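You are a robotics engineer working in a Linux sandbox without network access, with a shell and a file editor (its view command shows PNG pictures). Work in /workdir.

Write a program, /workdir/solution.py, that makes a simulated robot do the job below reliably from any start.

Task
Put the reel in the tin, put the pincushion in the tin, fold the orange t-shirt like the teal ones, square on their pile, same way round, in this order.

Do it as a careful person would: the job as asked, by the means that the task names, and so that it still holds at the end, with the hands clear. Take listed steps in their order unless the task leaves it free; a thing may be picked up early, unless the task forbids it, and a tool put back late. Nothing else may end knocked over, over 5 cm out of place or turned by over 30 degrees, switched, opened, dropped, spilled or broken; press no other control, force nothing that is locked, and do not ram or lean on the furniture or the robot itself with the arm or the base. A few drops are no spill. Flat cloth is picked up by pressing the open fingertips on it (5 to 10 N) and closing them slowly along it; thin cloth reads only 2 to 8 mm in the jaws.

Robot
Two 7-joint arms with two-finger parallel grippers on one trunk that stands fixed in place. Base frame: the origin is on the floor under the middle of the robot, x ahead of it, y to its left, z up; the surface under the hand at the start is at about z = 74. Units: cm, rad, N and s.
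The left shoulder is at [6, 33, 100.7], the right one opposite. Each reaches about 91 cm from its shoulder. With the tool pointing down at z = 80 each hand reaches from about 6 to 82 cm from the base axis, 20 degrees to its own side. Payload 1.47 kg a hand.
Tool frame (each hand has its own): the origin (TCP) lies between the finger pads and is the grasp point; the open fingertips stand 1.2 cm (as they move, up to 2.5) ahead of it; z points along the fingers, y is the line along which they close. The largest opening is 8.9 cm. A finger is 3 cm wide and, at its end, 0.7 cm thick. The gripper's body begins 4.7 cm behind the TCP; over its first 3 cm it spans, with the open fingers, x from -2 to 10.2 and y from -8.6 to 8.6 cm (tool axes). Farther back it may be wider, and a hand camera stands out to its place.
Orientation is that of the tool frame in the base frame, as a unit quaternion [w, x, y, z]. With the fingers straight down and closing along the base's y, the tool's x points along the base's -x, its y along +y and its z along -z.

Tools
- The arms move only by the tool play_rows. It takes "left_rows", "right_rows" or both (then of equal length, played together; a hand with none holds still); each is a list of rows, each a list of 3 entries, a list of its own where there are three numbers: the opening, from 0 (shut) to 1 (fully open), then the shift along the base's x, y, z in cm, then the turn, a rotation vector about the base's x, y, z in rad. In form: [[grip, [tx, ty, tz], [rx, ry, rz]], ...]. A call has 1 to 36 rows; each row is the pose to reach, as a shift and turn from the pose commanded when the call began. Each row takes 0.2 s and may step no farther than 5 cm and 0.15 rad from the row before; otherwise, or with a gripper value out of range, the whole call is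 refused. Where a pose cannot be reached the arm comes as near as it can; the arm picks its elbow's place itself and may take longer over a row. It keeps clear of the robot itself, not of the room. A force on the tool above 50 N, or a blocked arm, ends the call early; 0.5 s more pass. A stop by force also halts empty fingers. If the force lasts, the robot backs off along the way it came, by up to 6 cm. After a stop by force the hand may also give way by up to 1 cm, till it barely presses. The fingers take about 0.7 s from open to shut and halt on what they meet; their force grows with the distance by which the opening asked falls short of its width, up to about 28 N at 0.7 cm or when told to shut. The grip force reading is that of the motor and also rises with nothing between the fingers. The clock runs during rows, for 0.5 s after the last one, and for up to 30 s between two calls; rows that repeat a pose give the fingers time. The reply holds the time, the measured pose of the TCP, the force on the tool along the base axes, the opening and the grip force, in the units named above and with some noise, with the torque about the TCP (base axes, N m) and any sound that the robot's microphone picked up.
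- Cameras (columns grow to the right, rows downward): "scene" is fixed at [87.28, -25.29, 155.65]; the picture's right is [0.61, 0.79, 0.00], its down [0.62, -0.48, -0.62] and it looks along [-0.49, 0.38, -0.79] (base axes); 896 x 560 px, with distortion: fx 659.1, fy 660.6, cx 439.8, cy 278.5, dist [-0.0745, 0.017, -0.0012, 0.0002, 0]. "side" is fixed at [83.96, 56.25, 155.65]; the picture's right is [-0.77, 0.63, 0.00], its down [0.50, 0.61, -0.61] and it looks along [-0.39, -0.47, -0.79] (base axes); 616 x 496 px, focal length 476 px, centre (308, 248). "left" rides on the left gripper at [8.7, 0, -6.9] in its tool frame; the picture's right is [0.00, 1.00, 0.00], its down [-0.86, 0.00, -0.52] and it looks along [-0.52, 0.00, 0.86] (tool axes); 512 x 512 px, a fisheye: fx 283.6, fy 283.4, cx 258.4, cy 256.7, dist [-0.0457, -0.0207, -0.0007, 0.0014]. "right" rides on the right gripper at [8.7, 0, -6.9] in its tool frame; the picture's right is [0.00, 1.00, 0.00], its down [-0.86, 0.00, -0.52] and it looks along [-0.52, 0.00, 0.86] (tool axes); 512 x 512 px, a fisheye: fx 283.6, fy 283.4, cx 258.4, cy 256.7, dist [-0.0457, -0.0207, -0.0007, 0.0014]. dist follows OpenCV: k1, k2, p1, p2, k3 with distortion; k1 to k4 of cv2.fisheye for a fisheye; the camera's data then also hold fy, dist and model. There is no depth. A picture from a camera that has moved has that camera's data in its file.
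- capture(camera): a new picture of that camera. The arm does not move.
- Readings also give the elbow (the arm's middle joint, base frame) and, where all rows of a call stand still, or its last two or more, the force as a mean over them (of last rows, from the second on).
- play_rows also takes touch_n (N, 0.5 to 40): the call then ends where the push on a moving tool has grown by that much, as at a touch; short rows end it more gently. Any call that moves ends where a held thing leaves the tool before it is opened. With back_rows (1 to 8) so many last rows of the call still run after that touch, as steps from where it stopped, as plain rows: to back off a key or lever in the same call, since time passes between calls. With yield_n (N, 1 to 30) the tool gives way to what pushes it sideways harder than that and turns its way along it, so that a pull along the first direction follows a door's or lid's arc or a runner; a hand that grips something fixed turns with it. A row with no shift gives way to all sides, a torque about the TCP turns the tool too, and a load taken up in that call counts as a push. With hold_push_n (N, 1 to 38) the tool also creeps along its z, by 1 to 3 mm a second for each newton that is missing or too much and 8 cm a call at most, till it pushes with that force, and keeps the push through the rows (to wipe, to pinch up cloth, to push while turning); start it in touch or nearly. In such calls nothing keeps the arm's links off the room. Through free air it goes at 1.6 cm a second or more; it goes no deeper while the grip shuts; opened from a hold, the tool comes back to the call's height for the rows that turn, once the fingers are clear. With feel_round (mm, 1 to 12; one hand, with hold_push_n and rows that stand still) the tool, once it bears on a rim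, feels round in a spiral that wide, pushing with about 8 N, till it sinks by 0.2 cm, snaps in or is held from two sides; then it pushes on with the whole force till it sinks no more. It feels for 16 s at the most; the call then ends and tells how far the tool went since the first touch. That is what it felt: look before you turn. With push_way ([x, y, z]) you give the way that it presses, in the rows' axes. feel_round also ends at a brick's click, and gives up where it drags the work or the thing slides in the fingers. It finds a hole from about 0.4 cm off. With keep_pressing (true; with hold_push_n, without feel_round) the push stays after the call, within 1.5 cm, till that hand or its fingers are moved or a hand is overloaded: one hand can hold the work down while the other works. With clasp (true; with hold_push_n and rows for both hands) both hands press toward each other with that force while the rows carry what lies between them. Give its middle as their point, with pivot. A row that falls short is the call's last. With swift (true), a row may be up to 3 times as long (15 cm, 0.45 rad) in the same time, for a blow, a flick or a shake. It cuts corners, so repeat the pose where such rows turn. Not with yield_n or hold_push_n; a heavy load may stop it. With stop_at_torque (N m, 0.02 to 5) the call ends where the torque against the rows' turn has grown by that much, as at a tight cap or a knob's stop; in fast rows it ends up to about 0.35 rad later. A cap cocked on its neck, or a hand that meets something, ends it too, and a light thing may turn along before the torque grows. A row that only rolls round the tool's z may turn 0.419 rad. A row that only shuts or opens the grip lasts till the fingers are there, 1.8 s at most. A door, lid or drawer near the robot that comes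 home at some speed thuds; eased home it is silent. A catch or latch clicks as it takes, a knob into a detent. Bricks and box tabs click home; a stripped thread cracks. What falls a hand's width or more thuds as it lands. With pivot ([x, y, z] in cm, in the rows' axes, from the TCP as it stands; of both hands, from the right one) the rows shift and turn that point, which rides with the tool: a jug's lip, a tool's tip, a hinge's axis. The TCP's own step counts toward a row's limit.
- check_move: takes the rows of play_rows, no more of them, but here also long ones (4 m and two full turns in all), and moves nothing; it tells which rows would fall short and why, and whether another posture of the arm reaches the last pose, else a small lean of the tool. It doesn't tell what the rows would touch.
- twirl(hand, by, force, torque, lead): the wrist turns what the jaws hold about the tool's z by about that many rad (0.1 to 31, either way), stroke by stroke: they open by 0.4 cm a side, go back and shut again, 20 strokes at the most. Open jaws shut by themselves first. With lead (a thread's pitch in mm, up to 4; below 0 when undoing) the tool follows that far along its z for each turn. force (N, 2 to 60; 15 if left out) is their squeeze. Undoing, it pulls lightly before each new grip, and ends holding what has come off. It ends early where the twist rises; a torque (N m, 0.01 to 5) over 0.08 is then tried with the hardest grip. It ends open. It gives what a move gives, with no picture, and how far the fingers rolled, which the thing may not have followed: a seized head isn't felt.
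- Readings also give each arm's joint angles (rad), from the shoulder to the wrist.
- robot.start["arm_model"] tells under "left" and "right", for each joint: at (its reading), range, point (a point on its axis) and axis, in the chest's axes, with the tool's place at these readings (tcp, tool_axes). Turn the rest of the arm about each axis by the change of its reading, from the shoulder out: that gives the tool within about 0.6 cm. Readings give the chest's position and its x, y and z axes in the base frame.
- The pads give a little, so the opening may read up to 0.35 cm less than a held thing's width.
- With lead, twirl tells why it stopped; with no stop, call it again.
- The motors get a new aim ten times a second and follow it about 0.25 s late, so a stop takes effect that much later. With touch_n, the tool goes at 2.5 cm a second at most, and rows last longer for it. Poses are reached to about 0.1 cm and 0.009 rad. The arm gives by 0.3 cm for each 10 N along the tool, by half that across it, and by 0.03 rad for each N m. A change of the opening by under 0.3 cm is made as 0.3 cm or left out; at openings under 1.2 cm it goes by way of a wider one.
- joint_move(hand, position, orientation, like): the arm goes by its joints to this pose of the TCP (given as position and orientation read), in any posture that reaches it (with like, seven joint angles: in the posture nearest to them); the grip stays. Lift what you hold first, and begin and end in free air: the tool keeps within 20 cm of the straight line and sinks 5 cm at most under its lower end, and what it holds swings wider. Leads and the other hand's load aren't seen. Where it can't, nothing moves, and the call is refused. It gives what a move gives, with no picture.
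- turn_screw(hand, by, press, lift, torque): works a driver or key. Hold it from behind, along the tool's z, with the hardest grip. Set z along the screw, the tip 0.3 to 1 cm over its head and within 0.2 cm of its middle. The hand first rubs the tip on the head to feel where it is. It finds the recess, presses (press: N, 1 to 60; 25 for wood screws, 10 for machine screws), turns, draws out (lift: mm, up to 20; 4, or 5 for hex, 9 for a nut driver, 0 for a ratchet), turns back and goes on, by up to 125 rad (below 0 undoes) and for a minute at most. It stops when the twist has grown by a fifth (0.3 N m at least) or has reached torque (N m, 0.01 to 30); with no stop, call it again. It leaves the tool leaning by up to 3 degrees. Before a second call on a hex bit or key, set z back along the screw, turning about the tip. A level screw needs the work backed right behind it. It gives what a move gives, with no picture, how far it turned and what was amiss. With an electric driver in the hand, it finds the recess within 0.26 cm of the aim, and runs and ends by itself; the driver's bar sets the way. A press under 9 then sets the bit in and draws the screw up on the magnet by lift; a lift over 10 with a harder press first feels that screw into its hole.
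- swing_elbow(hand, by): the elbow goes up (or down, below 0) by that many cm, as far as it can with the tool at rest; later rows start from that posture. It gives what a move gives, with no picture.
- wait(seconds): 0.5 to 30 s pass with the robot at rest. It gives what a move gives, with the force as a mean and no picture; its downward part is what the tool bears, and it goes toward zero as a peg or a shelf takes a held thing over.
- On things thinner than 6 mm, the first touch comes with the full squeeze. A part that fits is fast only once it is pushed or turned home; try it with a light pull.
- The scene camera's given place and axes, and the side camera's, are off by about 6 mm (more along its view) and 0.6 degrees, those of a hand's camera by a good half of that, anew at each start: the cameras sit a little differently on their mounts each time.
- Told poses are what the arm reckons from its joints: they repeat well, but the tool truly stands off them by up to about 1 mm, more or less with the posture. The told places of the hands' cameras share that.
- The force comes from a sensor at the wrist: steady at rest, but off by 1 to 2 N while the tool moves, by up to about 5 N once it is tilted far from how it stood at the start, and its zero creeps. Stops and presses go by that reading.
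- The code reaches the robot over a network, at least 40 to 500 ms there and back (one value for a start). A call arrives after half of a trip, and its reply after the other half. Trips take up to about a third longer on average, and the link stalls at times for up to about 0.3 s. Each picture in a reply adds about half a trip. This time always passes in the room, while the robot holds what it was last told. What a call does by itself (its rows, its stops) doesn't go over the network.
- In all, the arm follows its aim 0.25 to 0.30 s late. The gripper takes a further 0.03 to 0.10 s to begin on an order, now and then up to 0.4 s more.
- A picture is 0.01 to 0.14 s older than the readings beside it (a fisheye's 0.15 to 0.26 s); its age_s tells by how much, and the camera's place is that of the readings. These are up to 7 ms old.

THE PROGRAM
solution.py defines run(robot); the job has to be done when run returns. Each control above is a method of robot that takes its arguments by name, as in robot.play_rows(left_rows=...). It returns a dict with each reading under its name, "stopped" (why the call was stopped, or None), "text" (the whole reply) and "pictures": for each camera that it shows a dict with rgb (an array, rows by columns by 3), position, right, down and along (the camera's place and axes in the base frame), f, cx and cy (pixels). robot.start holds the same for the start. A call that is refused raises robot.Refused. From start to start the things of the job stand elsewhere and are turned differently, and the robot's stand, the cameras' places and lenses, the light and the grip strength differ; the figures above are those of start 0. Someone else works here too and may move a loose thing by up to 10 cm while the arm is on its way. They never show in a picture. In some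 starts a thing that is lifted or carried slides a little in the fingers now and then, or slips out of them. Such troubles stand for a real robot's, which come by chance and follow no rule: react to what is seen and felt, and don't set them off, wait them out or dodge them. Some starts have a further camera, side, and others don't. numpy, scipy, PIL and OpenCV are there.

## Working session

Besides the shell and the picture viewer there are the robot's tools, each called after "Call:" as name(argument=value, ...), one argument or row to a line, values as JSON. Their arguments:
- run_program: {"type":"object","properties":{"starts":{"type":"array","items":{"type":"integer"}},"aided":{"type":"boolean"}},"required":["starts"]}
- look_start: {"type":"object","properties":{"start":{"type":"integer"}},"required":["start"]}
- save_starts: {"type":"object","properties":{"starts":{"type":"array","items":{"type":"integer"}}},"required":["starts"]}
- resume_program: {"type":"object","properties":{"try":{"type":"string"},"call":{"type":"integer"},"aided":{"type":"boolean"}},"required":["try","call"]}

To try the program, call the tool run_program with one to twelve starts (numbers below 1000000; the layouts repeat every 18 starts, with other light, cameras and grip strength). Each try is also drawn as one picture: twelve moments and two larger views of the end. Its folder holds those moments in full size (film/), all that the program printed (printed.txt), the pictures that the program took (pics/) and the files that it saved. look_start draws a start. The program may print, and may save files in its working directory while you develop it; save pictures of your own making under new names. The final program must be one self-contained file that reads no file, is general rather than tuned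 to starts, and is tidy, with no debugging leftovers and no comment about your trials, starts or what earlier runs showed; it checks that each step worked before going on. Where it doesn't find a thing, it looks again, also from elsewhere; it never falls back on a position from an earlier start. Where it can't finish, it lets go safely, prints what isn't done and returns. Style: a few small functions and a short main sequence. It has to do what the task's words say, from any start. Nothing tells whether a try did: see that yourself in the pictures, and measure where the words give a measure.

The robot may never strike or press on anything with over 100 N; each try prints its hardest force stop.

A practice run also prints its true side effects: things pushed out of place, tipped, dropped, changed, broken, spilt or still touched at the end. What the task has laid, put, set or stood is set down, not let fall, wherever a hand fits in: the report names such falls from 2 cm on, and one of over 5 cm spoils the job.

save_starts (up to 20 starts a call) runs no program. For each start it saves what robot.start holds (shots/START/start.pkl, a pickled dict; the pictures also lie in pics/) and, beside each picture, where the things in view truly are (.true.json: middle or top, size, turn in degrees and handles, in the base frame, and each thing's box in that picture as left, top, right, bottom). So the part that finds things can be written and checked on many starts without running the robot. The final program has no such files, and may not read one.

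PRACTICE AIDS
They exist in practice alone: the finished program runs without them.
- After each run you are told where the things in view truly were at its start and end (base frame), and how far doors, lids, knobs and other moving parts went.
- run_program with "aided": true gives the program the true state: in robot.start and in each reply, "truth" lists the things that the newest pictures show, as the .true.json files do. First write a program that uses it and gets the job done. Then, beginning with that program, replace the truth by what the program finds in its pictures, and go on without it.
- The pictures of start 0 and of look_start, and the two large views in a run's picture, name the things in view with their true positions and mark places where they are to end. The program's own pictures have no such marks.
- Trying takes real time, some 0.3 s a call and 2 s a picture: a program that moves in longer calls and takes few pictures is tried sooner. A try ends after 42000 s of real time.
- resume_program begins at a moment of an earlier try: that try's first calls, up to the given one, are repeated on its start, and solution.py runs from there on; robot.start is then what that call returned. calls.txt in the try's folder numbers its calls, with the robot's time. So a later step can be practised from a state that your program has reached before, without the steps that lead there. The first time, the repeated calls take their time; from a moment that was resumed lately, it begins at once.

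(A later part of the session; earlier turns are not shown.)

```bash
cd /workdir; cat src/c_tin.py src/d_shape.py
```

```text
# ---------------------------------------------------------------- looking round

def overlook(hand, target, height):
    """A pose from which the hand's camera sees the target from about that far above."""
    way = outward(hand, target)
    for tilt in range(8, 71, 2):
        z, sight = lean(way, tilt), lean(way, tilt - 8)
        eye = at(target, TABLE) - sight * height
        p = eye - 8.7 * wrist_axes(hand, eye, z)[:, 0] + 6.9 * z
        p += way * max(0, 44 - gap(p, SHOULDER[hand]))
        if np.linalg.norm(wrist(hand, p, z)) < REACH:
            break
    return p, rolled(hand, p, z, 0)


class Scene:
    """What is known of the table and where the things were last seen."""

    def __init__(self, rig):
        self.rig, self.last, self.picture = rig, {}, None
        pictures = [dict(rig.state['pictures'][h], jaws=rig.opening(h)) for h in HANDS]
        for hand in HANDS:
            rig.unwind(hand, np.array([48., 27. * SIDE[hand], 108.]), 24)
        pictures = [rig.picture(h) for h in HANDS] + pictures
        self.table = Table(pictures)
        for name in SEEN_AT:
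            self.last[name] = next(filter(None, (see(name, p, self.table) for p in pictures)), None)

    def view(self, target, height, hand=None):
        """A picture of the target from above, taken by the given hand or else the nearer one."""
        hand = hand or nearest_hand(target)
        self.rig.reach({hand: overlook(hand, target, height)})
        self.picture = self.rig.picture(hand)
        return self.picture

    def find(self, name, hand=None):
        """Look closely at a thing where it was last seen; if it isn't there, search the table."""
        height = 40 if name in ('pile', 'shirt') else 30
        hands = [hand] if hand else HANDS
        lookouts = [(h, SHOULDER[h] + far * np.array([np.cos(a), np.sin(a), 0]))
                    for far in (60, 76) for a in (0, -.8, .6) for h in hands if a * SIDE[h] < .5 or h == 'right']
        for lookout in [None] + lookouts:
            if lookout:
                self.last[name] = see(name, self.view(lookout[1], 46, lookout[0]), self.table) or self.last[name]
            for _ in range(3):
                guess = self.last[name]
                if guess is None:
                    break
                self.last[name] = thing = see(name, self.view(guess.middle, height, hand), self.table, guess.middle)
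                if thing and gap(thing.middle, guess.middle) < 5:
                    return thing
        raise Failed(f'the {name} was not found')


# ---------------------------------------------------------------- reel and pincushion

WIDTH = {'reel': 3., 'pincushion': 4.2}


def standing(p, turn, clearance):
    """The TCP's place when the pads' ends are at p and the fingertips clear the table by so much."""
    z = turn.apply(UP)
    return at(p - 1.2 * z, TABLE + clearance - TIPS * z[2] + 1.5 * np.hypot(z[0], z[1]))


def tilt_of(turn):
    return np.degrees(np.arccos(np.clip(-turn.apply(UP)[2], -1, 1)))


def grips(name, thing, hand, picture):
    """Ways to take a thing as (orientation, width), those with free room and little lean first."""
    view = Map(picture, thing.middle, 9, .2)
    clutter = (view.saturation > .35) & (thing.distance(view.points) > .8)
    if name == 'reel':
        ways = [(across(thing.way), 3., 0), (thing.way, 4.4, 12)]
    else:
        ways = [(Rot.from_rotvec(UP * a).apply(across(outward(hand, thing.middle))), 4.2, 5 * abs(a))
                for a in np.linspace(-1.5, 1.5, 9)]
    rated = []
    for closing, width, dislike in ways:
        turn = upright(hand, at(thing.middle, TABLE + 6), closing)
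        if turn is not None:
            fingers = Thing(thing.middle, closing, width + 5, 3.6).distance(view.points) < 0
            rated.append((dislike + tilt_of(turn) + 8 * view.area(clutter & fingers), turn, width))
    return [r[1:] for r in sorted(rated, key=lambda r: r[0])]


def holds(rig, hand, width):
    return abs(rig.opening(hand) - width) < 1.6


def pick(rig, scene, name, hand):
    """Take the reel or the pincushion; returns its width in the jaws and the tool's lean, or None."""
    thing = scene.find(name, hand)
    ways = grips(name, thing, hand, rig.picture(hand))
    if not ways:
        return None
    turn, width = ways[0]
    p = standing(thing.middle, turn, .4)
    rig.reach({hand: (p + 7 * UP, turn, width + 2.2)})
    again = see(name, rig.picture(hand), scene.table, thing.middle)
    if again and gap(again.middle, thing.middle) > 1.5:
        scene.last[name] = again
        return None
    rig.move({hand: (p, turn, None)}, step=2, touch_n=6)
    if rig.place(hand)[2] < p[2] + .8:
        rig.move({hand: (None, None, 0, 2)})
    if rig.jaws[hand] or not holds(rig, hand, width):
        rig.move({hand: [(None, None, width + 2.2), (p + 10 * UP, None, None)]})
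        return None
    rig.move({hand: (p + 10 * UP, None, None)}, step=2.5)
    return width, tilt_of(turn)


def set_down(rig, hand, spot, turn, floor, width):
    """Lower what the hand holds until it stands on the floor at spot, let go and rise."""
    p = standing(spot, turn, floor + .4)
    rig.reach({hand: (p + 8 * UP, turn)})
    if holds(rig, hand, width):
        rig.move({hand: (p + 3.5 * UP, turn, None)}, step=2.5)
        rig.move({hand: (p - .3 * UP, turn, None)}, step=1, touch_n=3)
        rig.move({hand: [(None, None, width + 1.4, 3), (p + 10 * UP, None, None)]}, step=2.5)
    rig.move({hand: (None, None, OPEN)})


def free_spot(scene, hand):
    """A clear place on the table that both hands reach, for passing a thing on."""
    spots = np.array([scene.table.spot(s, d) for s in range(-50, 51, 2) for d in range(6, 30, 2)])
    room = np.min([t.distance(spots) for t in scene.last.values() if t], axis=0)
    far = [max(gap(p, SHOULDER[OTHER[hand]]), gap(p, SHOULDER[hand])) for p in spots]
    return spots[np.argmin(far + 10 * np.maximum(7 - room, 0))]


def slot(scene, name, tin):
    """The place in the tin for a thing: in the half that the other thing leaves free."""
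    other = scene.last['reel' if name == 'pincushion' else 'pincushion']
    inside = other and tin.distance(other.middle) < 0
    halves = [tin.middle + sign * 2.9 * tin.way for sign in (1, -1)]
    return max(halves, key=lambda p: gap(p, other.middle) if inside else -np.linalg.norm(p[:2]))


def put_in_tin(rig, scene, name):
    for _ in range(8):
        tin = scene.find('tin')
        thing = scene.find(name)
        if tin.distance(thing.middle) < -1:
            return
        hand = nearest_hand(thing.middle, tin.middle)
        passing = max(gap(t.middle, SHOULDER[hand]) for t in (thing, tin)) > 78
        hand = nearest_hand(thing.middle) if passing else hand
        passing = passing and hand != nearest_hand(tin.middle)
        held = pick(rig, scene, name, hand)
        if not held:
            rig.move({hand: (None, None, OPEN)})
            continue
        width, tilt = held
        if passing:
            spot = free_spot(scene, hand)
            closings, floor = [across(outward(hand, spot))], 0
        else:
            tin = scene.find('tin', hand)
            spot, closings, floor = slot(scene, name, tin), [across(tin.way), tin.way], .4
        turns = [upright(hand, at(spot, TABLE + 8), c, tilt) for c in closings]
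        turn = min((t for t in turns if t is not None), key=lambda t: tilt_of(t) // 12)
        set_down(rig, hand, spot, turn, floor, width)
        scene.last[name] = Thing(spot, tin.way, 4, 4)
    raise Failed(f'the {name} could not be put in the tin')



# ---------------------------------------------------------------- the shirt's shape and the room it needs

# halves of outlines, as (how far from the hem, how far from the middle line)
FLAT = np.array([(0, 15.7), (25.5, 15.7), (24.5, 20), (31.5, 25), (38.5, 14.5), (43, 7), (41, 4), (40.5, 0)])
LANE = np.array([(-1, 18), (21, 18), (23, 19.5), (30, 25.5), (37, 25.5), (45, 12)])    # what a lay sweeps
WIDE_LANE = np.array([(-1, 18), (8, 18), (10, 23.5), (30, 25.5), (45, 25.5)])          # with the hem landing aside
STRIP = np.array([(-1, 11), (47, 11)])                                                 # with the sides folded in
HEM_DEPTH = 40.     # how far from the table's edge the hem lies for folding


class Frame:
    """A place on the table with a direction; for the shirt, the middle of its hem and the way to its collar."""

    def __init__(self, origin, way):
        self.origin, self.way, self.left = at(origin, TABLE), level(way), across(way)

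    def spot(self, along, side=0):
        return self.origin + along * self.way + side * self.left

    def local(self, points):
        return (points - self.origin) @ np.array([self.way, self.left]).T

    def moved(self, along):
        return Frame(self.spot(along), self.way)

    def reversed(self):
        return Frame(self.origin, -self.way)

    def toward(self, other, share):
        return Frame(self.origin + (other.origin - self.origin) * share, turned(self.way, angle(self.way, other.way) * share))


def outside(half, points):
    """How far points (along, side) lie outside the outline that has the given half."""
    outline = np.concatenate([half, half[::-1] * (1, -1)]).astype('f4')
    return -np.array([cv2.pointPolygonTest(outline, (float(a), float(b)), True) for a, b in points])


def fit(half, rim, frame):
    """The frame near the given one in which the outline fits the rim's points best."""
    def moved(x):
        way = turned(frame.way, 3 * x[2])
        return Frame(frame.spot(20) + at(x, 0) - 20 * way, way)

    x = np.ones(3) * .1
    for scale in (2., .5):
        x = least_squares(lambda x: outside(half, moved(x - 10).local(rim)), x + 10, loss='cauchy', f_scale=scale,
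                          diff_step=.01, max_nfev=15).x - 10
    return moved(x)


def rectangle(cloth, way):
    """The rectangle that fits the cloth's hull, with its direction near the given one."""
    frame = Frame(cloth.mean(0), way)
    hull = cv2.convexHull(frame.local(cloth).astype('f4'))[:, 0]
    edges = (np.roll(hull, -1, 0) - hull) @ [1, 1j]
    frame = Frame(frame.origin, turned(way, np.angle(np.abs(edges) @ np.exp(4j * np.angle(edges)), deg=True) / 4))
    m = cv2.moments(cv2.convexHull(frame.local(cloth).astype('f4')))
    return Thing(frame.spot(m['m10'] / m['m00'], m['m01'] / m['m00']), frame.way,
                 np.sqrt(12 * m['mu20'] / m['m00']), np.sqrt(12 * m['mu02'] / m['m00']))


def extent(frame, cloth, direction, offset, band=.8):
    """How far the cloth reaches along a direction from the frame's origin, on the line at offset to its left."""
    q = Frame(frame.origin, direction).local(cloth)
    return q[np.abs(q[:, 1] - offset) < band, 0].max(initial=-np.inf)


def look_at_shirt(scene, target, hand=None, height=48, lift=.4):
    """Points of the cloth that lies on the table, and of its free rim."""
    view = Map(scene.view(target, height, hand), at(target, TABLE + lift), 44, .2)
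    depth = scene.table.depth(view.points)
    mask = see_shirt(view, (depth > -3) & (depth < 66) & (scene.last['tin'].distance(view.points) > 0))
    if mask is None:
        raise Failed('the shirt is not where it was laid')
    scene.last['shirt'] = view.box(mask)
    rim = mask & ~ndimage.binary_erosion(mask) & ndimage.binary_erosion(view.seen, iterations=3) & (depth > 1)
    return view.points[mask], view.points[rim][::3]


def room(frame, half, thing):
    return outside(half, frame.local(thing.outline())).min()


def radius(p):
    return min(gap(p, SHOULDER[hand]) for hand in HANDS)


def stretch(frame, along, apart):
    """How far the farther hand is from its shoulder when both hold the shirt so far from its hem and so far apart."""
    return max(gap(frame.spot(along, -SIDE[hand] * apart / 2), SHOULDER[hand]) for hand in HANDS)


def shortfall(lane):
    """By how much the two hands fall short of laying the hem at the lane's end."""
    return next((short for short in range(30) if stretch(lane, 2 + short, 26) < 85.5), 30)


def choose_lanes(scene):
    """Where the shirt is first laid, hem away from the robot, and where it is then laid flat for folding.

    Both are the same unless one hand hardly reaches onto the table; then the second runs along the table's edge.
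    """
    table, tin, pile = scene.table, scene.last['tin'], scene.last['pile']

    def cost(frame, effort):
        return 9 * max(2 - room(frame, LANE, pile), 0) + .25 * max(1 - room(frame, WIDE_LANE, tin), 0) + effort

    start = pile.middle @ table.left
    first = min((Frame(table.spot(start + s, HEM_DEPTH), -table.inward) for s in range(15, 60)),
                key=lambda f: cost(f, .3 * stretch(f, 2, 26) + 3 * max(stretch(f, 20, 44) - 86, 0)))
    if shortfall(first) < 14:
        return first, first
    way = -table.left * SIDE[OTHER[nearest_hand(first.origin)]]
    return first, min((Frame(table.spot(start + s, d), way) for s in range(45, 75) for d in range(20, 27)),
                      key=lambda f: cost(f, 3 * max(stretch(f, 2, 26) - 83, stretch(f, 38, 26) - 87, 0)
                                         - table.depth(f.origin) + .6 * f.origin @ way))


def slide_tin(rig, scene, goal):
    """Take the tin by its rim and slide it to the goal."""
    tin = scene.last['tin']
    hand, shift = nearest_hand(tin.middle, goal), at(goal - tin.middle, 0)
    walls = [(tin.middle + sign * (size / 2 - .4) * normal, normal, dislike) for sign in (1, -1)
             for normal, size, dislike in ((across(tin.way), tin.width, 0), (tin.way, tin.length, 25))]
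    rated = []
    for p, normal, dislike in walls:
        turn = upright(hand, at(max(p, p + shift, key=lambda p: gap(p, SHOULDER[hand])), TABLE + 8), normal)
        if turn is not None:
            rated.append((dislike + tilt_of(turn), tips_at(p, turn, 1.5), turn))
    if not rated:
        return
    _, p, turn = min(rated, key=lambda r: r[0])
    rig.reach({hand: (p + 7 * UP, turn, 2.6)})
    rig.move({hand: (p + 3 * UP, None, None)})
    rig.move({hand: (p, None, None)}, step=1.5, touch_n=6)
    if rig.place(hand)[2] < p[2] + .8:
        rig.move({hand: [(None, None, 0), (p + shift, None, None), (None, None, 2.6)]}, step=1.5)
    rig.move({hand: (rig.place(hand) + 8 * UP, None, None)}, step=2.5)
    tin.middle = tin.middle + shift


def clear_lanes(rig, scene, first, lane):
    """Slide the tin out of the shirt's way if it is in it."""
    def clearance(shift):
        moved = Thing(tin.middle + shift, tin.way, tin.length, tin.width)
        return min(room(first, WIDE_LANE, moved), room(lane, LANE, moved))

    for _ in range(3):
        tin = scene.find('tin')
        if clearance(0) > 0:
            return
        shifts = [scene.table.left * s + scene.table.inward * d for s in range(22) for d in range(-14, 17, 2)
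                  if d >= min(0, 11 - scene.table.depth(tin.middle))]
        slide_tin(rig, scene, tin.middle + min(shifts, key=lambda s: np.linalg.norm(s) + 9 * max(1.2 - clearance(s), 0)
                                               + max(radius(tin.middle + s) - 74, 0)))


def return_tin(rig, scene, home):
    for _ in range(4):
        if gap(scene.find('tin').middle, home) < 1.5:
            return
        slide_tin(rig, scene, home)
    raise Failed('the tin is not back in its place')
```

```bash
cd /workdir; cat src/e_air.py src/f_fold.py
```

```text
# ---------------------------------------------------------------- holding cloth

def has_cloth(rig, *hands):
    return all(.1 < rig.opening(hand) < 1.8 for hand in hands)


def pinch(rig, grips, depth, scoop=0):
    """Gather an edge of the cloth with one or both hands; grips gives each (edge point, inward way, camera's side).

    The inner finger pins the cloth so far from its edge while the outer one, lower by the scoop, sweeps up to it.
    """
    width, starts, ends = depth + 1.9, {}, {}
    for hand, (edge, inward, camera) in grips.items():
        p, turn, _ = touching(hand, edge + depth * inward, -.05, camera, scoop * np.sign(across(camera) @ inward))
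        ends[hand] = p + UP * width / 2 * abs(turn.apply([0, 1, 0])[2])
        starts[hand] = ends[hand] - inward * width / 2, turn
    rig.reach({hand: (p + 5 * UP, turn, width) for hand, (p, turn) in starts.items()})
    free = {hand: rig.force(hand)[2] for hand in grips}
    rig.move({hand: (p, None, None, 3) for hand, (p, _) in starts.items()})
    closing = {}
    for hand, (p, _) in starts.items():
        z = rig.place(hand)[2] - np.clip((7 - rig.force(hand)[2] + free[hand]) / 22, -.6, .4)
        closing[hand] = [(at(p, z), None, None), (at(ends[hand], z), None, 0, 3)]
    rig.move(closing)
    if not has_cloth(rig, *grips):
        let_go(rig, {hand: -inward * 2 for hand, (_, inward, _) in grips.items()})
        return False
    return True


def let_go(rig, sweeps, width=3.2):
    """Open the hands, sweep each along its vector so that the gathered edge lies down, and rise."""
    ways = {}
    for hand, sweep in sweeps.items():
        p = rig.place(hand) + UP * width / 2 * abs(rig.turn(hand).apply([0, 1, 0])[2])
        ways[hand] = [(p, None, width), (p + sweep, None, None, 1 + int(np.linalg.norm(sweep) / 2)), (p + sweep + 9 * UP, None, None)]
    rig.move(ways, step=3.6)


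def spread(frame, span, cameras, path):
    """Waypoints for both hands, span apart across the frame, from (along, clearance) pairs."""
    return {hand: [carrying(hand, frame.spot(along, SIDE[hand] * span / 2), clearance, cameras[hand])
                   for along, clearance in path] for hand in HANDS}


# ---------------------------------------------------------------- opening the shirt by its sleeves

HANG = np.array([59., 17., 131.])     # where the left hand holds the shirt up
HANG_WAY = np.array([-.47, .88, 0.])  # where the held tip points then, so that the other sleeve hangs toward the right hand


def find_flap(scene, toward=None):
    """The flap that sticks out farthest from the heap, or toward a given side: its middle and the way it points."""
    heap = scene.find('shirt')
    view = Map(scene.picture, at(heap.middle, TABLE + 1), 36, .2)
    mask = see_shirt(view, scene.table.covers(view.points))
    cloth, blunt = view.points[mask], view.points[view.morph(mask, cv2.MORPH_OPEN, 5 if toward is None else 2.5)]
    tip = blunt[(np.linalg.norm(blunt - cloth.mean(0), axis=1) if toward is None else blunt @ toward).argmax()]
    flap = cloth[np.linalg.norm(cloth - tip, axis=1) < 6].mean(0)
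    return flap, level(unit(tip - flap) + unit(tip - cloth.mean(0)))


def take_flap(rig, p, way):
    """Grip a flap across, with the left hand if it can; returns the hand and whether the tip is on the camera's side."""
    rated = []
    for hand, side, twist in product(HANDS, (1, -1), (0, 15, -15, 30, -30)):
        camera = side * turned(way, twist)
        turn = squared(hand, at(p, TABLE + 6), camera, beside(hand, p, across(camera)))
        if turn is not None:
            strain = tilt_of(turn) + max(abs(roll_of(hand, p, turn)) - 125, 0) + 20 * (side != SIDE[hand])
            rated.append((strain + .8 * abs(twist) + 55 * (hand == 'right'), hand, side, turn))
    if not rated:
        raise Failed('the shirt is out of reach')
    _, hand, side, turn = min(rated, key=lambda r: r[0])
    slant = turn.apply(UP) @ way
    low = tips_at(p + way * (.7 + 2 * max(slant, 0)), turn, .3 - .3 * abs(slant))
    rig.reach({hand: (low + 6 * UP, turn, 5.6)})
    rig.move({hand: [(low, None, None, 3), (None, None, 0)]})
    return hand, side


def rise(rig, hand):
    """A waypoint that lifts the shirt off the table."""
    here = rig.place(hand)
    return carrying(hand, here - 6 * outward(hand, here), 38, rig.turn(hand).apply([1, 0, 0]) + 1e-3 * outward(hand, here))


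def pass_flap(rig, scene, lane, side):
    """Lay the flap that the right hand holds within the left hand's reach, pointing to the table's edge."""
    inward, spot = scene.table.inward, lane.spot(HEM_DEPTH - 8)
    camera = -side * inward
    rig.move({'right': [rise(rig, 'right'), carrying('right', spot + 30 * inward, 42, camera),
                        carrying('right', spot + 5 * inward, 8, camera), carrying('right', spot, .5, camera),
                        (None, None, 5.), carrying('right', spot, 9, camera)]})
    scene.last['shirt'] = Thing(spot + 14 * inward, inward, 36, 18)


def take_sleeve(rig, scene, lane, toward):
    """Get the heap's outermost flap into the left hand; returns whether its tip is on the camera's side."""
    for _ in range(5):
        hand, side = take_flap(rig, *find_flap(scene, toward))
        if not has_cloth(rig, hand):
            let_go(rig, {hand: 0 * UP}, 5.6)
        elif hand == 'left':
            return side
        else:
            pass_flap(rig, scene, lane, side)
            toward = -scene.table.inward
    raise Failed('the shirt could not be picked up')


def side_look(target, z, back, tilt=58, jaws=OPEN):
    """The right hand's pose at height z that points at the target from so far away."""
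    p = at(target - back * outward('right', target), z)
    return p, rolled('right', p, lean(outward('right', p), tilt), 0), jaws


def lowest_ray(picture, top, ahead):
    """The line of sight to the hanging shirt that dips most steeply in the direction ahead, or None."""
    view = Map(picture, top - 42 * UP, 28, .15, rows=-UP, columns=across(ahead))
    found = view.blobs(view.morph(view.colour('orange'), cv2.MORPH_OPEN, .6), 8)
    if not found:
        return None
    cloth = view.points[found[0]]
    low = cloth[cloth[:, 2] < cloth[:, 2].min() + .4]
    return unit(low[np.linalg.norm(low - low[low[:, 2].argmin()], axis=1) < 4].mean(0) - picture['position'])


def lowest_tip(rig, top):
    """The lowest tip of the shirt that hangs from top, from two looks of the right hand side by side; or None."""
    ahead, eyes, rays = turned(outward('right', top), -15), [], []
    p, turn, _ = side_look(top, 92, 14)
    for shift in (-7, 7):
        rig.move({'right': [(p + shift * across(ahead), turn, OPEN), (None, None, None)]})
        picture = rig.picture('right')
        eyes.append(np.array(picture['position']))
        rays.append(lowest_ray(picture, top, ahead))
        if rays[-1] is None:
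            return None
    far = np.linalg.lstsq(np.stack([rays[0], -rays[1]], 1), eyes[1] - eyes[0], rcond=None)[0]
    a, b = (eye + f * ray for eye, f, ray in zip(eyes, far, rays))
    return (a + b) / 2 if np.linalg.norm(a - b) < 2.5 and gap(a, top) < 15 and a[2] > TABLE + 6 else None


def take_other_sleeve(rig, side):
    """Hold the shirt up with the left hand and grip its lowest tip with the right one."""
    top = HANG - 8 * HANG_WAY - 4 * outward('left', HANG)
    turn = squared('left', HANG, side * HANG_WAY, outward('left', HANG))
    rig.move({'left': [rise(rig, 'left'), (HANG, turn, None), (None, None, None, 2)],
              'right': [(None, None, OPEN), side_look(top - 7 * across(outward('right', top)), 92, 17)]})
    for attempt in range(4):
        if not has_cloth(rig, 'left'):
            break
        tip = lowest_tip(rig, top)
        if tip is not None:
            z = tip[2] + 2 + .6 * attempt
            rig.move({'right': [side_look(tip, z + 1.5, 8, 70, 5.), side_look(tip, z, -.3, 71, 5.), (None, None, 0)]}, step=4)
            if has_cloth(rig, *HANDS):
                return True
            rig.move({'right': [(None, None, 5.), side_look(tip, z, 9, 68)]})
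    return False


def open_by_sleeves(rig, scene, lane, toward):
    """Take the shirt by both sleeves and lay it down with its hem flat and away from the robot."""
    table, side = scene.table, take_sleeve(rig, scene, lane, toward)
    if not take_other_sleeve(rig, side):
        rig.move({'right': rig.rest('right')})
        put_down(rig, scene)
        return False
    span = np.linalg.norm(np.subtract(*[rig.place(h) + 1.5 * rig.turn(h).apply(UP) for h in HANDS])) + 3
    frame = Frame(lane.spot(HEM_DEPTH, 2.5), table.inward)
    far = next((d for d in range(31, 0, -1) if stretch(frame.moved(d).reversed(), 0, span) < 88), 0)
    near = np.clip(far - 26, -3, 4)
    rig.move(spread(frame, span, {'left': side * table.left, 'right': table.left},
                    [(far, 37), (far, 28), (near, 14), (near / 2 + 4, 10), (9, 1.5)]), step=4.2)
    let_go(rig, {hand: table.left * SIDE[hand] for hand in HANDS}, 3.5)
    return True


# ---------------------------------------------------------------- laying it flat by its hem

def hem_corners(cloth, rim, ahead):
    """The ends of the cloth's straight far edge, for the left and the right hand; None if it is no hem."""
    def on_edge(way):
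        return np.sum(rim @ way > (cloth @ way).max() - 1.2)

    frame = Frame(cloth.mean(0), max((turned(ahead, a) for a in range(-36, 37, 2)), key=on_edge))
    q = frame.local(cloth)
    far = q[q[:, 0] > q[:, 0].max() - 3.]
    sides = np.sort(far[:, 1])
    run = max(np.split(sides, np.flatnonzero(np.diff(sides) > 1) + 1), key=np.ptp)
    if not 22 < np.ptp(run) < 37:
        return None
    return {hand: frame.spot(extent(frame, cloth, frame.way, end - 2.5 * SIDE[hand]), end)
            for hand, end in (('left', run[-1]), ('right', run[0]))}


def lay_by_hem(rig, corners, now, lane):
    """Lift the shirt by the corners of its hem, so that it hangs open, and lay it collar first in the lane."""
    hem = Frame((corners['left'] + corners['right']) / 2, -across(corners['left'] - corners['right']))
    if not pinch(rig, {h: (corners[h] - 2 * hem.way, -SIDE[h] * hem.left, hem.way) for h in HANDS}, 2.8):
        return False
    span = min(gap(*corners.values()) - 3.6, 26.4)
    lifted, start = now.moved(38).reversed(), lane.moved(38 + shortfall(lane)).reversed()
    ways = spread(hem, span, dict.fromkeys(HANDS, hem.way), [(-4, 10)])
    for frame in (lifted.toward(start, share) for share in np.linspace(0, 1, 4)):
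        for hand, way in spread(frame, span, dict.fromkeys(HANDS, frame.way), [(0, 46)]).items():
            ways[hand] += way
    rig.move(ways, step=4.6)
    rig.move(spread(start, span, dict.fromkeys(HANDS, start.way), [(0, 39), (30, 4), (36, .8)]), step=4)
    let_go(rig, dict.fromkeys(HANDS, 0 * UP), 4.4)
    return True


def slide(rig, here, there):
    """Press the open fingertips on the cloth at one frame's origin and slide it along to the other frame."""
    hand = nearest_hand(here.origin, there.origin)
    far = max(here, there, key=lambda frame: gap(frame.origin, SHOULDER[hand]))
    camera = angle(far.way, outward(hand, far.origin))

    def pose(frame, clearance):
        p, turn, _ = touching(hand, frame.origin, clearance, turned(frame.way, camera))
        return p + 1.2 * turn.apply(UP), turn, OPEN

    rig.reach({hand: pose(here, 6)})
    free = rig.force(hand)[2]
    rig.move({hand: pose(here, 2)})
    low = pose(here, 0)[0]
    rig.move({hand: (low - .6 * UP, None, None)}, step=.5, touch_n=3)
    clearance = rig.place(hand)[2] - low[2] - (5.5 - rig.force(hand)[2] + free) / 22
    count = 2 + int(gap(here.origin, there.origin) / 6 + abs(angle(here.way, there.way)) / 25)
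    rig.move({hand: [pose(here.toward(there, share), clearance) for share in np.linspace(0, 1, count)]}, step=2)
    rig.move({hand: (rig.place(hand) + 6 * UP, None, None)})


def lies_flat(scene, frame, cloth, rim):
    """Whether the shirt lies face down with its body smooth and its shoulders out."""
    q = frame.local(rim)
    body = np.abs(outside(FLAT, q[q[:, 0] < 22]))
    view = Map(scene.picture, frame.spot(24), 14, .3)
    shoulders = [extent(frame, cloth, frame.way, side, 2) for side in (-6, 6)]
    out = all(along > 39 or scene.table.depth(frame.spot(along, side)) < 1 for along, side in zip(shoulders, (-6, 6)))
    return len(body) > 60 and np.percentile(body, 85) < 2 and out and view.area(view.colour('yellow')) < 10


def lay_out(rig, scene, first, lane):
    """Bring the shirt from its heap to lie flat and face down in the lane; returns its frame and its points."""
    now, toward, laid = None, None, False
    for _ in range(8):
        if now is None:
            now = first if open_by_sleeves(rig, scene, first, toward) else None
            toward, laid = scene.table.left, False
            continue
        cloth, rim = look_at_shirt(scene, now.spot(24), height=48 if laid else 40)
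        if laid:
            frame = fit(FLAT, rim, lane.moved(shortfall(lane)))
            if lies_flat(scene, frame, cloth, rim):
                break
        corners = hem_corners(cloth, rim, -now.way)
        if corners is None:
            now = None
        elif lay_by_hem(rig, corners, now, lane):
            now, laid = lane, True
    else:
        raise Failed('the shirt could not be laid out flat')
    short = lane.local(frame.origin)[0]
    if short > 2.5:
        slide(rig, frame.moved(4), frame.moved(3 - short))
        cloth, rim = look_at_shirt(scene, lane.spot(24))
        frame = fit(FLAT, rim, frame.moved(-short))
    return frame, cloth


# ---------------------------------------------------------------- folding

SLEEVE_GRIP, SLEEVE_DRAW, SLEEVE_OVER = 4., 2., 0.
CREASE = 9.2        # how far from the middle line the sides are folded


def half_widths(frame, cloth, sign, stations):
    return np.array([extent(frame, cloth, sign * frame.left, -sign * along) for along in stations])


def turn_in(rig, table, frame, edge, draw, over):
    """Carry a point of the shirt's side over the crease, drawing it toward the collar by so much."""
    inward, depth = -np.sign(frame.local(edge)[1]) * frame.left, 3.
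    if table.inward @ inward > .5:
        edge = edge + inward * max(3.2 - table.depth(edge), 0)
    start = edge + depth * inward
    end = edge + inward * (2 * (abs(frame.local(edge)[1]) - CREASE) - depth - 1.3) + draw * frame.way
    hand = handiest(start, end)
    camera = beside(hand, (start + end) / 2, inward)
    if not pinch(rig, {hand: (edge, inward, camera)}, depth):
        return
    way = []
    for turn in np.radians([35, 70, 105, 140, 180]):
        share = (1 - np.cos(turn)) / 2
        p = start + (end + over * inward - start) * share
        way.append(touching(hand, p, .36 * gap(start, end) * np.sin(turn) + 1.8 * share, camera))
    if over:
        way.append(touching(hand, end, 1.8, camera))
    rig.move({hand: way}, step=3.6)
    let_go(rig, {hand: 3.5 * inward})


def fold_side(rig, table, frame, cloth, sign):
    """Turn one side of the shirt in by its sleeve; drawing it toward the collar brings the hem's corner along."""
    stations = np.arange(24, 37, .5)
    widths = half_widths(frame, cloth, sign, stations)
    along = min(stations[np.argmax(widths > min(19, widths.max() - 1))] + SLEEVE_GRIP, stations[widths.argmax()])
    turn_in(rig, table, frame, frame.spot(along, sign * np.interp(along, stations, widths)), SLEEVE_DRAW, SLEEVE_OVER)


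def see_strip(scene, frame):
    """The frame and the points of the shirt with its sides folded in."""
    cloth, _ = look_at_shirt(scene, frame.spot(24), height=46, lift=.7)
    box = rectangle(cloth, frame.way)
    middle = Frame(box.middle, box.way)
    return middle.moved(-extent(middle, cloth, -box.way, 0, 2)), cloth


def fold_sides(rig, scene, frame, cloth):
    """Fold both sides in; returns the frame and the points of the strip."""
    signs = -1, 1
    for _ in range(3):
        for sign in signs:
            fold_side(rig, scene.table, frame, cloth, sign)
        strip, cloth = see_strip(scene, frame)
        signs = [sign for sign in (-1, 1) if half_widths(frame, cloth, sign, range(24, 37)).max() > CREASE + 5]
        if not signs:
            return strip, cloth
    raise Failed('the sides of the shirt are not folded in')


def pull_in(frame):
    """How far the strip must be drawn toward its collar so that both hands reach its hem."""
    return next((pull for pull in range(4, 22) if stretch(frame, pull - 3, 13.6) < 84), 22)


def folding_cost(scene, frame):
    """How far a place of the strip falls short of letting both hands fold it."""
    pull = pull_in(frame)
    overhang = -min(scene.table.depth(frame.spot(along, side)) for along in (0, 46) for side in (-9, 9))
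    crowding = 1 - min(room(frame.moved(min(pull - 5, 0)), STRIP, scene.last[name]) for name in ('tin', 'pile'))
    cramp = 29 - min(gap(frame.spot(38 + pull, -6.8 * SIDE[hand]), SHOULDER[OTHER[hand]]) for hand in HANDS)
    reaches = stretch(frame, pull - 3, 13.6) - 84, stretch(frame, 41, 13.6) - 80, stretch(frame, 39 + pull, 13.6) - 84
    return sum(max(excess, 0) for excess in (overhang, crowding, cramp, *reaches))


def place_strip(rig, scene, frame, cloth, lane):
    """Slide the strip to where its shoulders lie on the table and both hands can fold it."""
    for _ in range(3):
        if folding_cost(scene, frame) < .5:
            break
        goal = min((Frame(frame.spot(along, side), lane.way) for along in range(-14, 15) for side in range(-18, 19, 2)),
                   key=lambda f: 9 * max(folding_cost(scene, Frame(f.origin - 1.5 * scene.table.inward, f.way)), folding_cost(scene, f))
                   + .3 * gap(f.origin, frame.origin) + .2 * pull_in(f))
        if gap(goal.origin, frame.origin) < 1.5:
            break
        slide(rig, frame.moved(18), goal.moved(18))
        frame, cloth = see_strip(scene, goal)
    return frame, cloth


def fold_across(rig, frame, cloth):
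    """Bring the shoulders over onto the hem; returns the frame of the folded shirt, pointing to its collar, or None."""
    pull, depth, ahead = pull_in(frame), 3., -frame.way
    tops = {hand: extent(frame, cloth, frame.way, -6.8 * SIDE[hand]) for hand in HANDS}
    paths, cameras = {}, {}
    for hand, top in tops.items():
        start = frame.spot(top - depth, -6.8 * SIDE[hand])
        back = start - (pull - 2.5) * ahead
        end = frame.spot(pull + np.mean([*tops.values()]) - top + depth - 2.2, -6.8 * SIDE[hand])
        paths[hand] = [(start, 2), (back, 9), (back + .25 * (end - back), 13), (back + .7 * (end - back), 9), (end, 2.6)]
        outer = -SIDE[hand] * frame.left
        cameras[hand] = outer if all(abs(angle(outward(hand, p), outer)) < 156 for p in (back, end)) else -outer
    move = carrying
    if cameras['left'] @ cameras['right'] > 0:      # one camera is between the hands, so the wrists lean apart
        move, cameras = touching, {hand: way + .27 * UP * SIDE[hand] * (way @ frame.left) for hand, way in cameras.items()}
    if not pinch(rig, {hand: (paths[hand][0][0] - depth * ahead, ahead, cameras[hand]) for hand in HANDS}, depth, 6):
        return None
    rig.move({hand: [move(hand, p, clearance, cameras[hand]) for p, clearance in paths[hand]] for hand in HANDS}, step=3.2)
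    let_go(rig, dict.fromkeys(HANDS, 4 * ahead - .6 * UP))
    return Frame(frame.spot(pull + 11), ahead)


def see_bundle(scene, frame, hand=None):
    """The frame at the middle of the folded shirt, its rectangle and its points."""
    cloth, _ = look_at_shirt(scene, frame.origin, hand, 38, 1.2)
    box = rectangle(cloth, frame.way)
    return Frame(box.middle, box.way), box, cloth


def fold(rig, scene, frame, cloth, lane):
    """Fold the flat shirt; returns the frame at the middle of the bundle."""
    frame, cloth = fold_sides(rig, scene, frame, cloth)
    for _ in range(3):
        frame, cloth = place_strip(rig, scene, frame, cloth, lane)
        bundle = fold_across(rig, frame, cloth)
        if bundle:
            return bundle
        frame, cloth = see_strip(scene, frame)
    raise Failed('the shoulders of the shirt could not be gripped')
```

```bash
cd /workdir; cat src/g_pile.py src/z_main.py src/dbg.py exp.py res.py which.py dry.py
```

```text
# ---------------------------------------------------------------- onto the pile

PILE_HEIGHT = 4.2
RUN_UP = 29.        # how far the folded shirt is drawn from beside the pile
TRAIL = 6.          # a shirt drawn by its right edge follows like a trailer with its axle so far left of its middle
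DRAW_LIFT, DRAW_EXTRA, DRAW_GRIP, DRAW_SCOOP = 11.3, 2.3, 3.3, 15


def run_up(scene, pile):
    """The frame on the pile's left from which the folded shirt is drawn onto it: parallel, unless there is no room."""
    def cost(frame):
        outline = Thing(frame.origin, frame.way, 22, 19).outline()
        lacks = -3 - scene.table.depth(outline).min(), -scene.last['tin'].distance(outline).min(), radius(frame.origin) - 83
        return abs(angle(pile.way, frame.way)) + 20 * sum(max(lack, 0) for lack in lacks)

    return min((Frame(pile.spot(0, TRAIL) + RUN_UP * turned(pile.left, turn / 2) - TRAIL * turned(pile.left, turn),
                      turned(pile.way, turn)) for turn in range(-30, 31, 3)), key=cost)


def trailing(here, there, share):
    """The frame of a shirt that is drawn by its right edge, at a share of its way."""
    ends = [frame.spot(0, TRAIL) for frame in (here, there)]
    path = CubicHermiteSpline([0, 1], ends, [-frame.left * gap(*ends) for frame in (here, there)])
    way = across(path(share, 1))
    return Frame(path(share) - TRAIL * across(way), way)


def draw_onto_pile(rig, frame, cloth, pile):
    """Lift the folded shirt's right edge and draw it over the pile, so that little of its weight slides on it."""
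    grip = extent(frame, cloth, -frame.left, 0, 1.5) - DRAW_GRIP
    if not pinch(rig, {'right': (frame.spot(0, -grip - DRAW_GRIP), frame.left, frame.way)}, DRAW_GRIP, DRAW_SCOOP):
        return False
    goal = Frame(pile.spot(0, -DRAW_EXTRA), pile.way)
    length, way = gap(frame.origin, goal.origin), []
    for far, clearance in [(2.5, 5), (8, DRAW_LIFT - .8), (14, DRAW_LIFT), (21, DRAW_LIFT), (length - 3.2, DRAW_LIFT),
                           (length - 1, PILE_HEIGHT + 4.3), (length, PILE_HEIGHT + 1.2)]:
        now = trailing(frame, goal, far / length)
        way.append(touching('right', now.spot(0, -grip), clearance, now.way, 15))
    rig.move({'right': way}, step=2.8)
    let_go(rig, {'right': -4 * pile.left + .3 * UP})
    return True


def put_on_pile(rig, scene, frame):
    for attempt in range(7):
        frame, box, cloth = see_bundle(scene, frame, 'right' if attempt else None)
        if box.length > 30 or box.width > 27:
            raise Failed('the shirt did not stay folded')
        pile = see('pile', scene.picture, scene.table, scene.last['pile'].middle) or scene.find('pile')
        scene.last['pile'], pile = pile, Frame(pile.middle, pile.way)
        goal = run_up(scene, pile)
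        if attempt < 4 and (gap(frame.origin, goal.origin) > 2.5 or abs(angle(frame.way, goal.way)) > 7):
            slide(rig, frame, goal)
            frame = goal
        elif draw_onto_pile(rig, frame, cloth, pile):
            return pile
    raise Failed('the folded shirt could not be put on the pile')


def check_pile(scene, pile):
    cloth, _ = look_at_shirt(scene, pile.origin, 'right', 42, PILE_HEIGHT + 1.2)
    return rectangle(cloth, pile.way)


# ---------------------------------------------------------------- the job

def put_down(rig, scene):
    """Lower whatever the hands hold onto the table, open them and lift them clear."""
    for hand in HANDS:
        if not rig.jaws[hand] and rig.opening(hand) > .1:
            camera = rig.turn(hand).apply([1, 0, 0]) + 1e-3 * outward(hand, rig.place(hand))
            spot = free_spot(scene, hand) if rig.place(hand)[2] > TABLE + 14 else rig.place(hand)
            rig.move({hand: [carrying(hand, spot, height, camera) for height in (max(rig.place(hand)[2] - TABLE, 9), 9)]})
            rig.move({hand: carrying(hand, spot, .5, camera)}, step=1.5, touch_n=4)
            let_go(rig, {hand: 0 * UP}, 6)


def fold_shirt(rig, scene):
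    scene.find('pile')
    first, lane = choose_lanes(scene)
    home = scene.find('tin').middle
    try:
        clear_lanes(rig, scene, first, lane)
        frame, cloth = lay_out(rig, scene, first, lane)
        pile = put_on_pile(rig, scene, fold(rig, scene, frame, cloth, lane))
        check_pile(scene, pile)
    finally:
        put_down(rig, scene)
        return_tin(rig, scene, home)


def run(robot):
    rig, scene = Rig(robot), None
    to_do = ['put the reel in the tin', 'put the pincushion in the tin', 'fold the shirt onto the pile']
    try:
        scene = Scene(rig)
        for name in ('reel', 'pincushion'):
            put_in_tin(rig, scene, name)
            to_do.pop(0)
        fold_shirt(rig, scene)
    except (Failed, robot.Refused) as trouble:
        print(f"Not done: {', '.join(to_do)} ({trouble}).")
        if scene:
            put_down(rig, scene)
    rig.move({hand: rig.rest(hand) for hand in HANDS})

import json, time, pickle
LOG = open('log.txt', 'w'); T0 = time.time()
def log(*a): print(*a, file=LOG, flush=True)
_call = Rig.call
def _logged(self, tool, **a):
    import sys
    r = _call(self, tool, **a); self.n = getattr(self, 'n', 0) + 1; L = self.state
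    f = sys._getframe(1); who = []
    while f and len(who) < 3 and f.f_code.co_name != '<module>':
        if f.f_code.co_name not in ('move', 'picture', 'reach', 'view', 'g', '<lambda>'): who.append(f'{f.f_code.co_name}:{f.f_lineno}')
        f = f.f_back
    if tool == 'capture':
        p = r['pictures'][a['camera']]
        meta = {k: (v.tolist() if hasattr(v, 'tolist') else v) for k, v in p.items() if k != 'rgb'}
        meta['jaws'] = L.get(a['camera'] + '_opening'); meta['who'] = who; meta['truth'] = shirt_truth(self)
        name = f"c{self.n:03d}_{a['camera']}"
        json.dump(meta, open(name + '.json', 'w')); cv2.imwrite(name + '.png', p['rgb'][..., ::-1])
        T = meta['truth']
        log(f'#{self.n} pic', name, who[:2], json.dumps([T['own_corners'], T['neck'], T['lies_open'], T['top_z']]) if T and who[-1][:3] not in ('put', 'fin', '__i', 'pic') else '')
    else:
        hs = [h for h in HANDS if h + '_rows' in a or a.get('hand') == h]
        log(f'#{self.n}', tool[:5], len(a.get('left_rows') or a.get('right_rows') or []), who[:2], 't=%.1f r=%d' % (L['clock'], time.time() - T0),
            *[f"{h[0].upper()}{np.round(self.place(h),1).tolist()} F{np.round(self.force(h),1).tolist()} o={self.opening(h)} e={L[h+'_elbow'][1]:.0f} q={np.round(L[h+'_joint angles'],1).tolist()}".replace(', ', ',') for h in hs])
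        extra = [l for l in r['text'].split('\n') if not l.startswith(('left_', 'right_', 'clock', 'chest', 'left joints', 'right joints'))]
        if extra: log('   TEXT', extra)
    if L['clock'] > 320 and not S.get('late') and tool == 'capture': S['late'] = 1; raise Failed('time')
    return r
Rig.call = _logged
def shirt_truth(rig):
    for t in rig.state.get('truth') or []:
        if t['name'] == 'orange t-shirt': return t
S = {}
def r1(x): return str(np.round(x, 1).tolist()).replace(', ', ',')
def hook(name, after=None, before=None):
    f = globals()[name]
    def g(*a, **k):
        if before: before(*a, **k)
        r = f(*a, **k)
        if after:
            try: after(r, *a, **k)
            except Exception as e: log('M hook', name, repr(e))
        return r
    globals()[name] = g
_init = Scene.__init__
def _scene(self, rig): S['rig'] = rig; S['scene'] = self; _init(self, rig)
Scene.__init__ = _scene
def snap(*a, **k): S['rig'].picture('scene')
def rel(f): tb = S['scene'].table; return f'(s{f.origin @ tb.left:.1f} d{tb.depth(f.origin):.1f} a{angle(tb.inward, f.way):.0f})'
def tr(frame=None):
    T = shirt_truth(S['rig'])
    if T: P = np.array(T['own_corners'] + [T['neck']]); return r1(P if frame is None else frame.local(P)) + f" z{T['top_z']}"
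def teal(frame):
    return [(r1(frame.local(np.array(t['centre']))), round((t['yaw'] + 90 - angle(UP[::-1], frame.way) + 90) % 180 - 90)) for t in S['rig'].state.get('truth') or [] if 'teal' in t['name']]
def profile(frame, cloth, stations): return ' '.join(r1(half_widths(frame, cloth, s, stations)) for s in (1, -1))
def clock(): return 't%.0f' % S['rig'].state['clock']
hook('choose_lanes', lambda r, *a: log('M lanes', clock(), rel(r[0]), rel(r[1])))
hook('slide_tin', lambda r, *a: log('M tin slid'))
hook('take_flap', lambda r, rig, p, w: log('M flap', r, r1(p), 'o', rig.opening(r[0]), 'S3', r1(shirt_truth(rig)['own_corners'][3]) if shirt_truth(rig) else ''))
hook('lowest_tip', lambda r, rig, top: log('M tip', None if r is None else r1(r), 'S2,h1', r1(shirt_truth(rig)['own_corners'][2:0:-1]) if shirt_truth(rig) else ''))
hook('take_other_sleeve', lambda r, rig, *a: (log('M other', r, rig.opening('left'), rig.opening('right')), snap()))
hook('hem_corners', lambda r, *a: log('M hem', clock(), r and r1(gap(*r.values()))))
hook('pinch', lambda r, rig, grips, *a: log('M grip', r, [rig.opening(h) for h in grips]))
hook('lies_flat', lambda r, scene, frame, *a: log('M flat', clock(), r, rel(frame), tr(frame)))
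hook('slide', lambda r, rig, a, b: log('M slide', rel(a), rel(b)))
hook('turn_in', lambda r, rig, table, frame, edge, *a: (log('M side', r1(frame.local(edge))), snap()))
hook('see_strip', lambda r, *a: log('M strip', clock(), rel(r[0]), profile(*r, (2, 10, 20, 30, 37)), 'L', r1([extent(*r, r[0].way, s) for s in (6.8, 0, -6.8)])))
hook('see_bundle', lambda r, *a: log('M bundle', clock(), rel(r[0]), r1([r[1].length, r[1].width]), profile(r[0], r[2], (-8, 0, 8)), tr(r[0])))
hook('run_up', lambda r, scene, pile: log('M run_up', rel(r), rel(pile), teal(pile)))
hook('draw_onto_pile', snap)
def _piled(r, scene, pile):
    log('M pile', clock(), r1(pile.local(r.middle)), r1(angle(pile.way, r.way)), r1([r.length, r.width]), teal(pile), tr(pile)); snap()
hook('check_pile', _piled)
VAR = {'A': (99, 3, 0), 'B': (4, 2, 0), 'C': (1.5, 1.5, 0), 'D': (4, 1, 3), 'F': (4, 3.5, 0), 'G': (99, 0, 0)}
PLAN = {0: 'A', 1: 'B', 5: 'C', 6: 'D', 7: 'F', 9: 'G', 15: 'A', 16: 'G', 3: 'D', 8: 'F', 2: 'B', 11: 'C'}
def _hem_first(rig, table, frame, cloth, sign):
    w = half_widths(frame, cloth, sign, [2.5, 30])
    if S['var'] == 'G' and w[0] > 14: turn_in(rig, table, frame, frame.spot(2.5, sign * w[0]), 0, 1)
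hook('fold_side', before=_hem_first)
_run = run
def run(robot):
    global SLEEVE_GRIP, SLEEVE_DRAW, SLEEVE_OVER
    S['var'] = PLAN.get(which(robot), 'B'); SLEEVE_GRIP, SLEEVE_DRAW, SLEEVE_OVER = VAR[S['var']]; log('M var', S['var'])
    _run(robot)

def press_slide(rig, here, there, top, force, jaws=OPEN, step=2):
    hand = nearest_hand(here.origin, there.origin)
    far = max(here, there, key=lambda frame: gap(frame.origin, SHOULDER[hand]))
    camera = angle(far.way, outward(hand, far.origin))
    def pose(frame, clearance):
        p, turn, _ = touching(hand, frame.origin, top + clearance, turned(frame.way, camera))
        return p + 1.2 * turn.apply(UP), turn, jaws
    rig.reach({hand: pose(here, 6)})
    free = rig.force(hand)[2]
    rig.move({hand: pose(here, 2)})
    low = pose(here, 0)[0]
    rig.move({hand: (low - .9 * UP, None, None)}, step=.5, touch_n=3)
    clearance = rig.place(hand)[2] - low[2] - (force - rig.force(hand)[2] + free) / 22
    count = 2 + int(gap(here.origin, there.origin) / 6 + abs(angle(here.way, there.way)) / 25)
    rig.move({hand: [pose(here.toward(there, share), clearance) for share in np.linspace(0, 1, count)]}, step=step)
    log('M force', r1(rig.force(hand)), 'clear', r1(clearance))
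    rig.move({hand: (rig.place(hand) + 6 * UP, None, None)})

def run(robot):
    rig = Rig(robot); scene = Scene(rig); i = which(robot)
    force = {0: 6, 1: 12, 6: 20, 16: 9}[i]
    p = scene.find('pile'); home = Frame(p.middle, p.way); log('M start', rel(home), teal(home))
    goal = Frame(home.origin + np.array([-14, -6, 0]), turned(home.way, -25))
    for a, b in ((home, goal), (goal, home)):
        press_slide(rig, a, b, 4.2, force)
        scene.view(b.origin, 40); log('M moved', force, teal(b))
    rig.move({hand: rig.rest(hand) for hand in HANDS})

# ---- resume harness
import os
def T(rig):
    rig.picture('scene'); t = shirt_truth(rig)
    return (np.array(t['own_corners']), np.array(t['neck'])) if t else (None, None)
def claim():
    if os.environ.get('VAR'): return int(os.environ['VAR'])
    for k in range(99):
        try: os.mkdir(f'/workdir/claims/{k}'); return k
        except FileExistsError: pass
def known_scene(rig, layout):
    o = pickle.load(open('/workdir/layouts.pkl','rb'))[layout]
    scene = Scene.__new__(Scene); scene.rig = rig; scene.picture = None
    tb = scene.table = Table.__new__(Table); tb.inward = o['inward']; tb.near = o['near']; tb.left = across(tb.inward)
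    scene.last = {n: Thing(*o[n]) for n in ('tin','pile')}; scene.last['shirt'] = None
    return scene
WHICH={(39.74, 23.71, 108.97): 0, (37.83, 26.69, 106.56): 1, (46.1, -4.05, 97.48): 2, (38.13, 52.19, 110.51): 3, (46.26, -1.21, 103.63): 4, (37.47, 27.2, 110.48): 5, (41.91, 19.74, 101.53): 6, (49.62, 30.4, 101.66): 7, (41.04, 49.24, 108.72): 8, (43.5, 15.67, 105.31): 9, (48.36, 41.55, 102.19): 10, (45.52, -8.29, 99.76): 11, (40.27, 22.82, 105.77): 12, (38.64, 42.9, 105.39): 13, (41.6, 48.78, 105.79): 14, (38.33, 25.85, 105.91): 15, (44.21, 13.63, 106.52): 16, (44.2, 29.98, 104.23): 17}
def which(robot): return min(WHICH.items(), key=lambda kv: np.linalg.norm(np.array(kv[0])-robot.start["left_position"]))[1]
import sys,os,pickle,numpy as np
sys.path.insert(0,'/workdir');D=f'/tmp/dry{os.getpid()%1 if not os.environ.get("D") else os.environ["D"]}';os.makedirs(D,exist_ok=True);os.chdir(D)
from fake import Fake
import json,glob
L=pickle.load(open('/workdir/layouts.pkl','rb'))
src=open('/workdir/solution.py').read();V=os.environ.get('V')
for i in map(int,sys.argv[1:]):
    G={};exec(compile(src,'solution.py','exec'),G);o=L[i];R=Fake(i);Frame=G['Frame'];at=G['at']
    tb=G['Table'].__new__(G['Table']);tb.inward=o['inward'];tb.near=o['near'];tb.left=G['across'](tb.inward);G['Table']=lambda p:tb
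    things={n:G['Thing'](*o[n]) for n in('tin','pile')};G['put_in_tin']=lambda *a:None
    if things['pile'].way@tb.inward<0: things['pile'].way=-things['pile'].way
    sh=[t for f in glob.glob(f'/workdir/shots/{i}/pics/*.true.json') for t in json.load(open(f))['things'] if t['name'].startswith('orange')][0]
    things['shirt']=G['Thing'](np.array(sh['centre']),tb.inward,20,20)
    import copy
    def find(s,n,hand=None):
        for k in things: s.last[k]=s.last.get(k) or copy.deepcopy(things[k])
        s.last[n]=copy.deepcopy(things[n]);s.view(things[n].middle,40,hand);return s.last[n]
    G['Scene'].find=find;G['see']=lambda n,*a,**k:copy.deepcopy(things.get(n))
    S={'f':None,'poly':np.array(sh['corners']),'half':None,'z':.5}
    def wrap(name,after=None,before=None):
        f=G[name]
        def g(*a,**k):
            if before: before(*a,**k)
            r=f(*a,**k)
            if after: after(r,*a,**k)
            return r
        G[name]=g
    def paint():
        if S['f'] is None: return [(S['poly'],(200,100,40))]
        l,r=S['half'];P=np.array([S['f'].spot(a,b)+[0,0,S['z']] for a,b in np.concatenate([l,r[::-1]*(1,-1)])])
        return [(P,(200,100,40))]
    R.paint=paint
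    def rel(f): return f'(s{f.origin@tb.left:.0f} d{tb.depth(f.origin):.0f} a{G["angle"](tb.inward,f.way):.0f})'
    def tin_after(r,rig,scene,goal): print('  tin',(at(goal-things['tin'].middle,0)@np.array([tb.left,tb.inward]).T).round(0));things['tin'].middle=goal.copy()
    wrap('slide_tin',tin_after)
    def lanes(r,scene): S['first'],S['lane']=r;print('  lanes',rel(r[0]),rel(r[1]),'short',G['shortfall'](r[1]),'pile',rel(Frame(things['pile'].middle,things['pile'].way)))
    wrap('choose_lanes',lanes)
    def ff(scene,toward=None):
        if toward is not None: return S['first'].spot(34,0),toward
        scene.find('shirt');s=np.array(sh['own_corners'][3]);w=G['level'](s-sh['centre']);return at(s,75)-w*.5,w
    G['find_flap']=ff
    def tip_before(rig,top): S['f']=None;S['poly']=[top,top+[-5,8,-30],top+[-1,-1,-39],top+[3,-8,-30]]
    wrap('lowest_tip',lambda r,*a:V and print('  tip err',None if r is None else (r-S['poly'][2]).round(1)),tip_before)
    F=G['FLAT'];N=np.array([(0,9.8),(43,9.2),(41,0)]);B=np.array([(-11,9.8),(11,9.3)])
    def opened(r,rig,scene,lane,toward):
        far=max(d for d in range(1,32) if G['stretch'](Frame(lane.spot(40,2.5),tb.inward).moved(d).reversed(),0,45)<88 or d==1)
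        S['f']=Frame(lane.spot(40-min(far-8,22)-0,-2),G['turned'](lane.way,5));h=np.array([(0,15.5),(14,16),(16,22),(20,20)]);S['half']=[h,h]
    wrap('open_by_sleeves',opened)
    def laid(r,rig,corners,now,lane): S['f']=Frame(lane.spot(G['shortfall'](lane)+.6,.5),G['turned'](lane.way,2));S['half']=[F,F]
    wrap('lay_by_hem',laid)
    def slid(r,rig,here,there):
        q=here.local(S['f'].origin);S['f']=Frame(there.spot(*q),G['turned'](S['f'].way,.9*G['angle'](here.way,there.way)));print('  slide',rel(here),rel(there))
    wrap('slide',slid)
    def side(r,rig,table,frame,cloth,sign): S['half'][sign<0]=N
    wrap('fold_side',side)
    def acr(r,rig,frame,cloth): print('  across',rel(frame),'pull',G['pull_in'](frame));S['f']=r;S['half']=[B,B];S['z']=1.2
    wrap('fold_across',acr)
    def drawn(r,rig,frame,cloth,pile): S['f']=Frame(pile.spot(*S.get('off',(0,0))),pile.way);S['z']=5.4
    wrap('draw_onto_pile',drawn)
    if os.environ.get('OFF'): S['off']=eval(os.environ['OFF'])
    print('==',i)
    G['run'](R);G['LOG'].flush();print('  t',round(R.t))
    prev=''
    for l in open('log.txt'):
        if '!!' in l: print('   ',prev[:62].split('t=')[0],l.strip()[5:170])
        elif l[0]!='#' and 'TEXT' not in l and V: print('    ',l.strip())
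        prev=l
```

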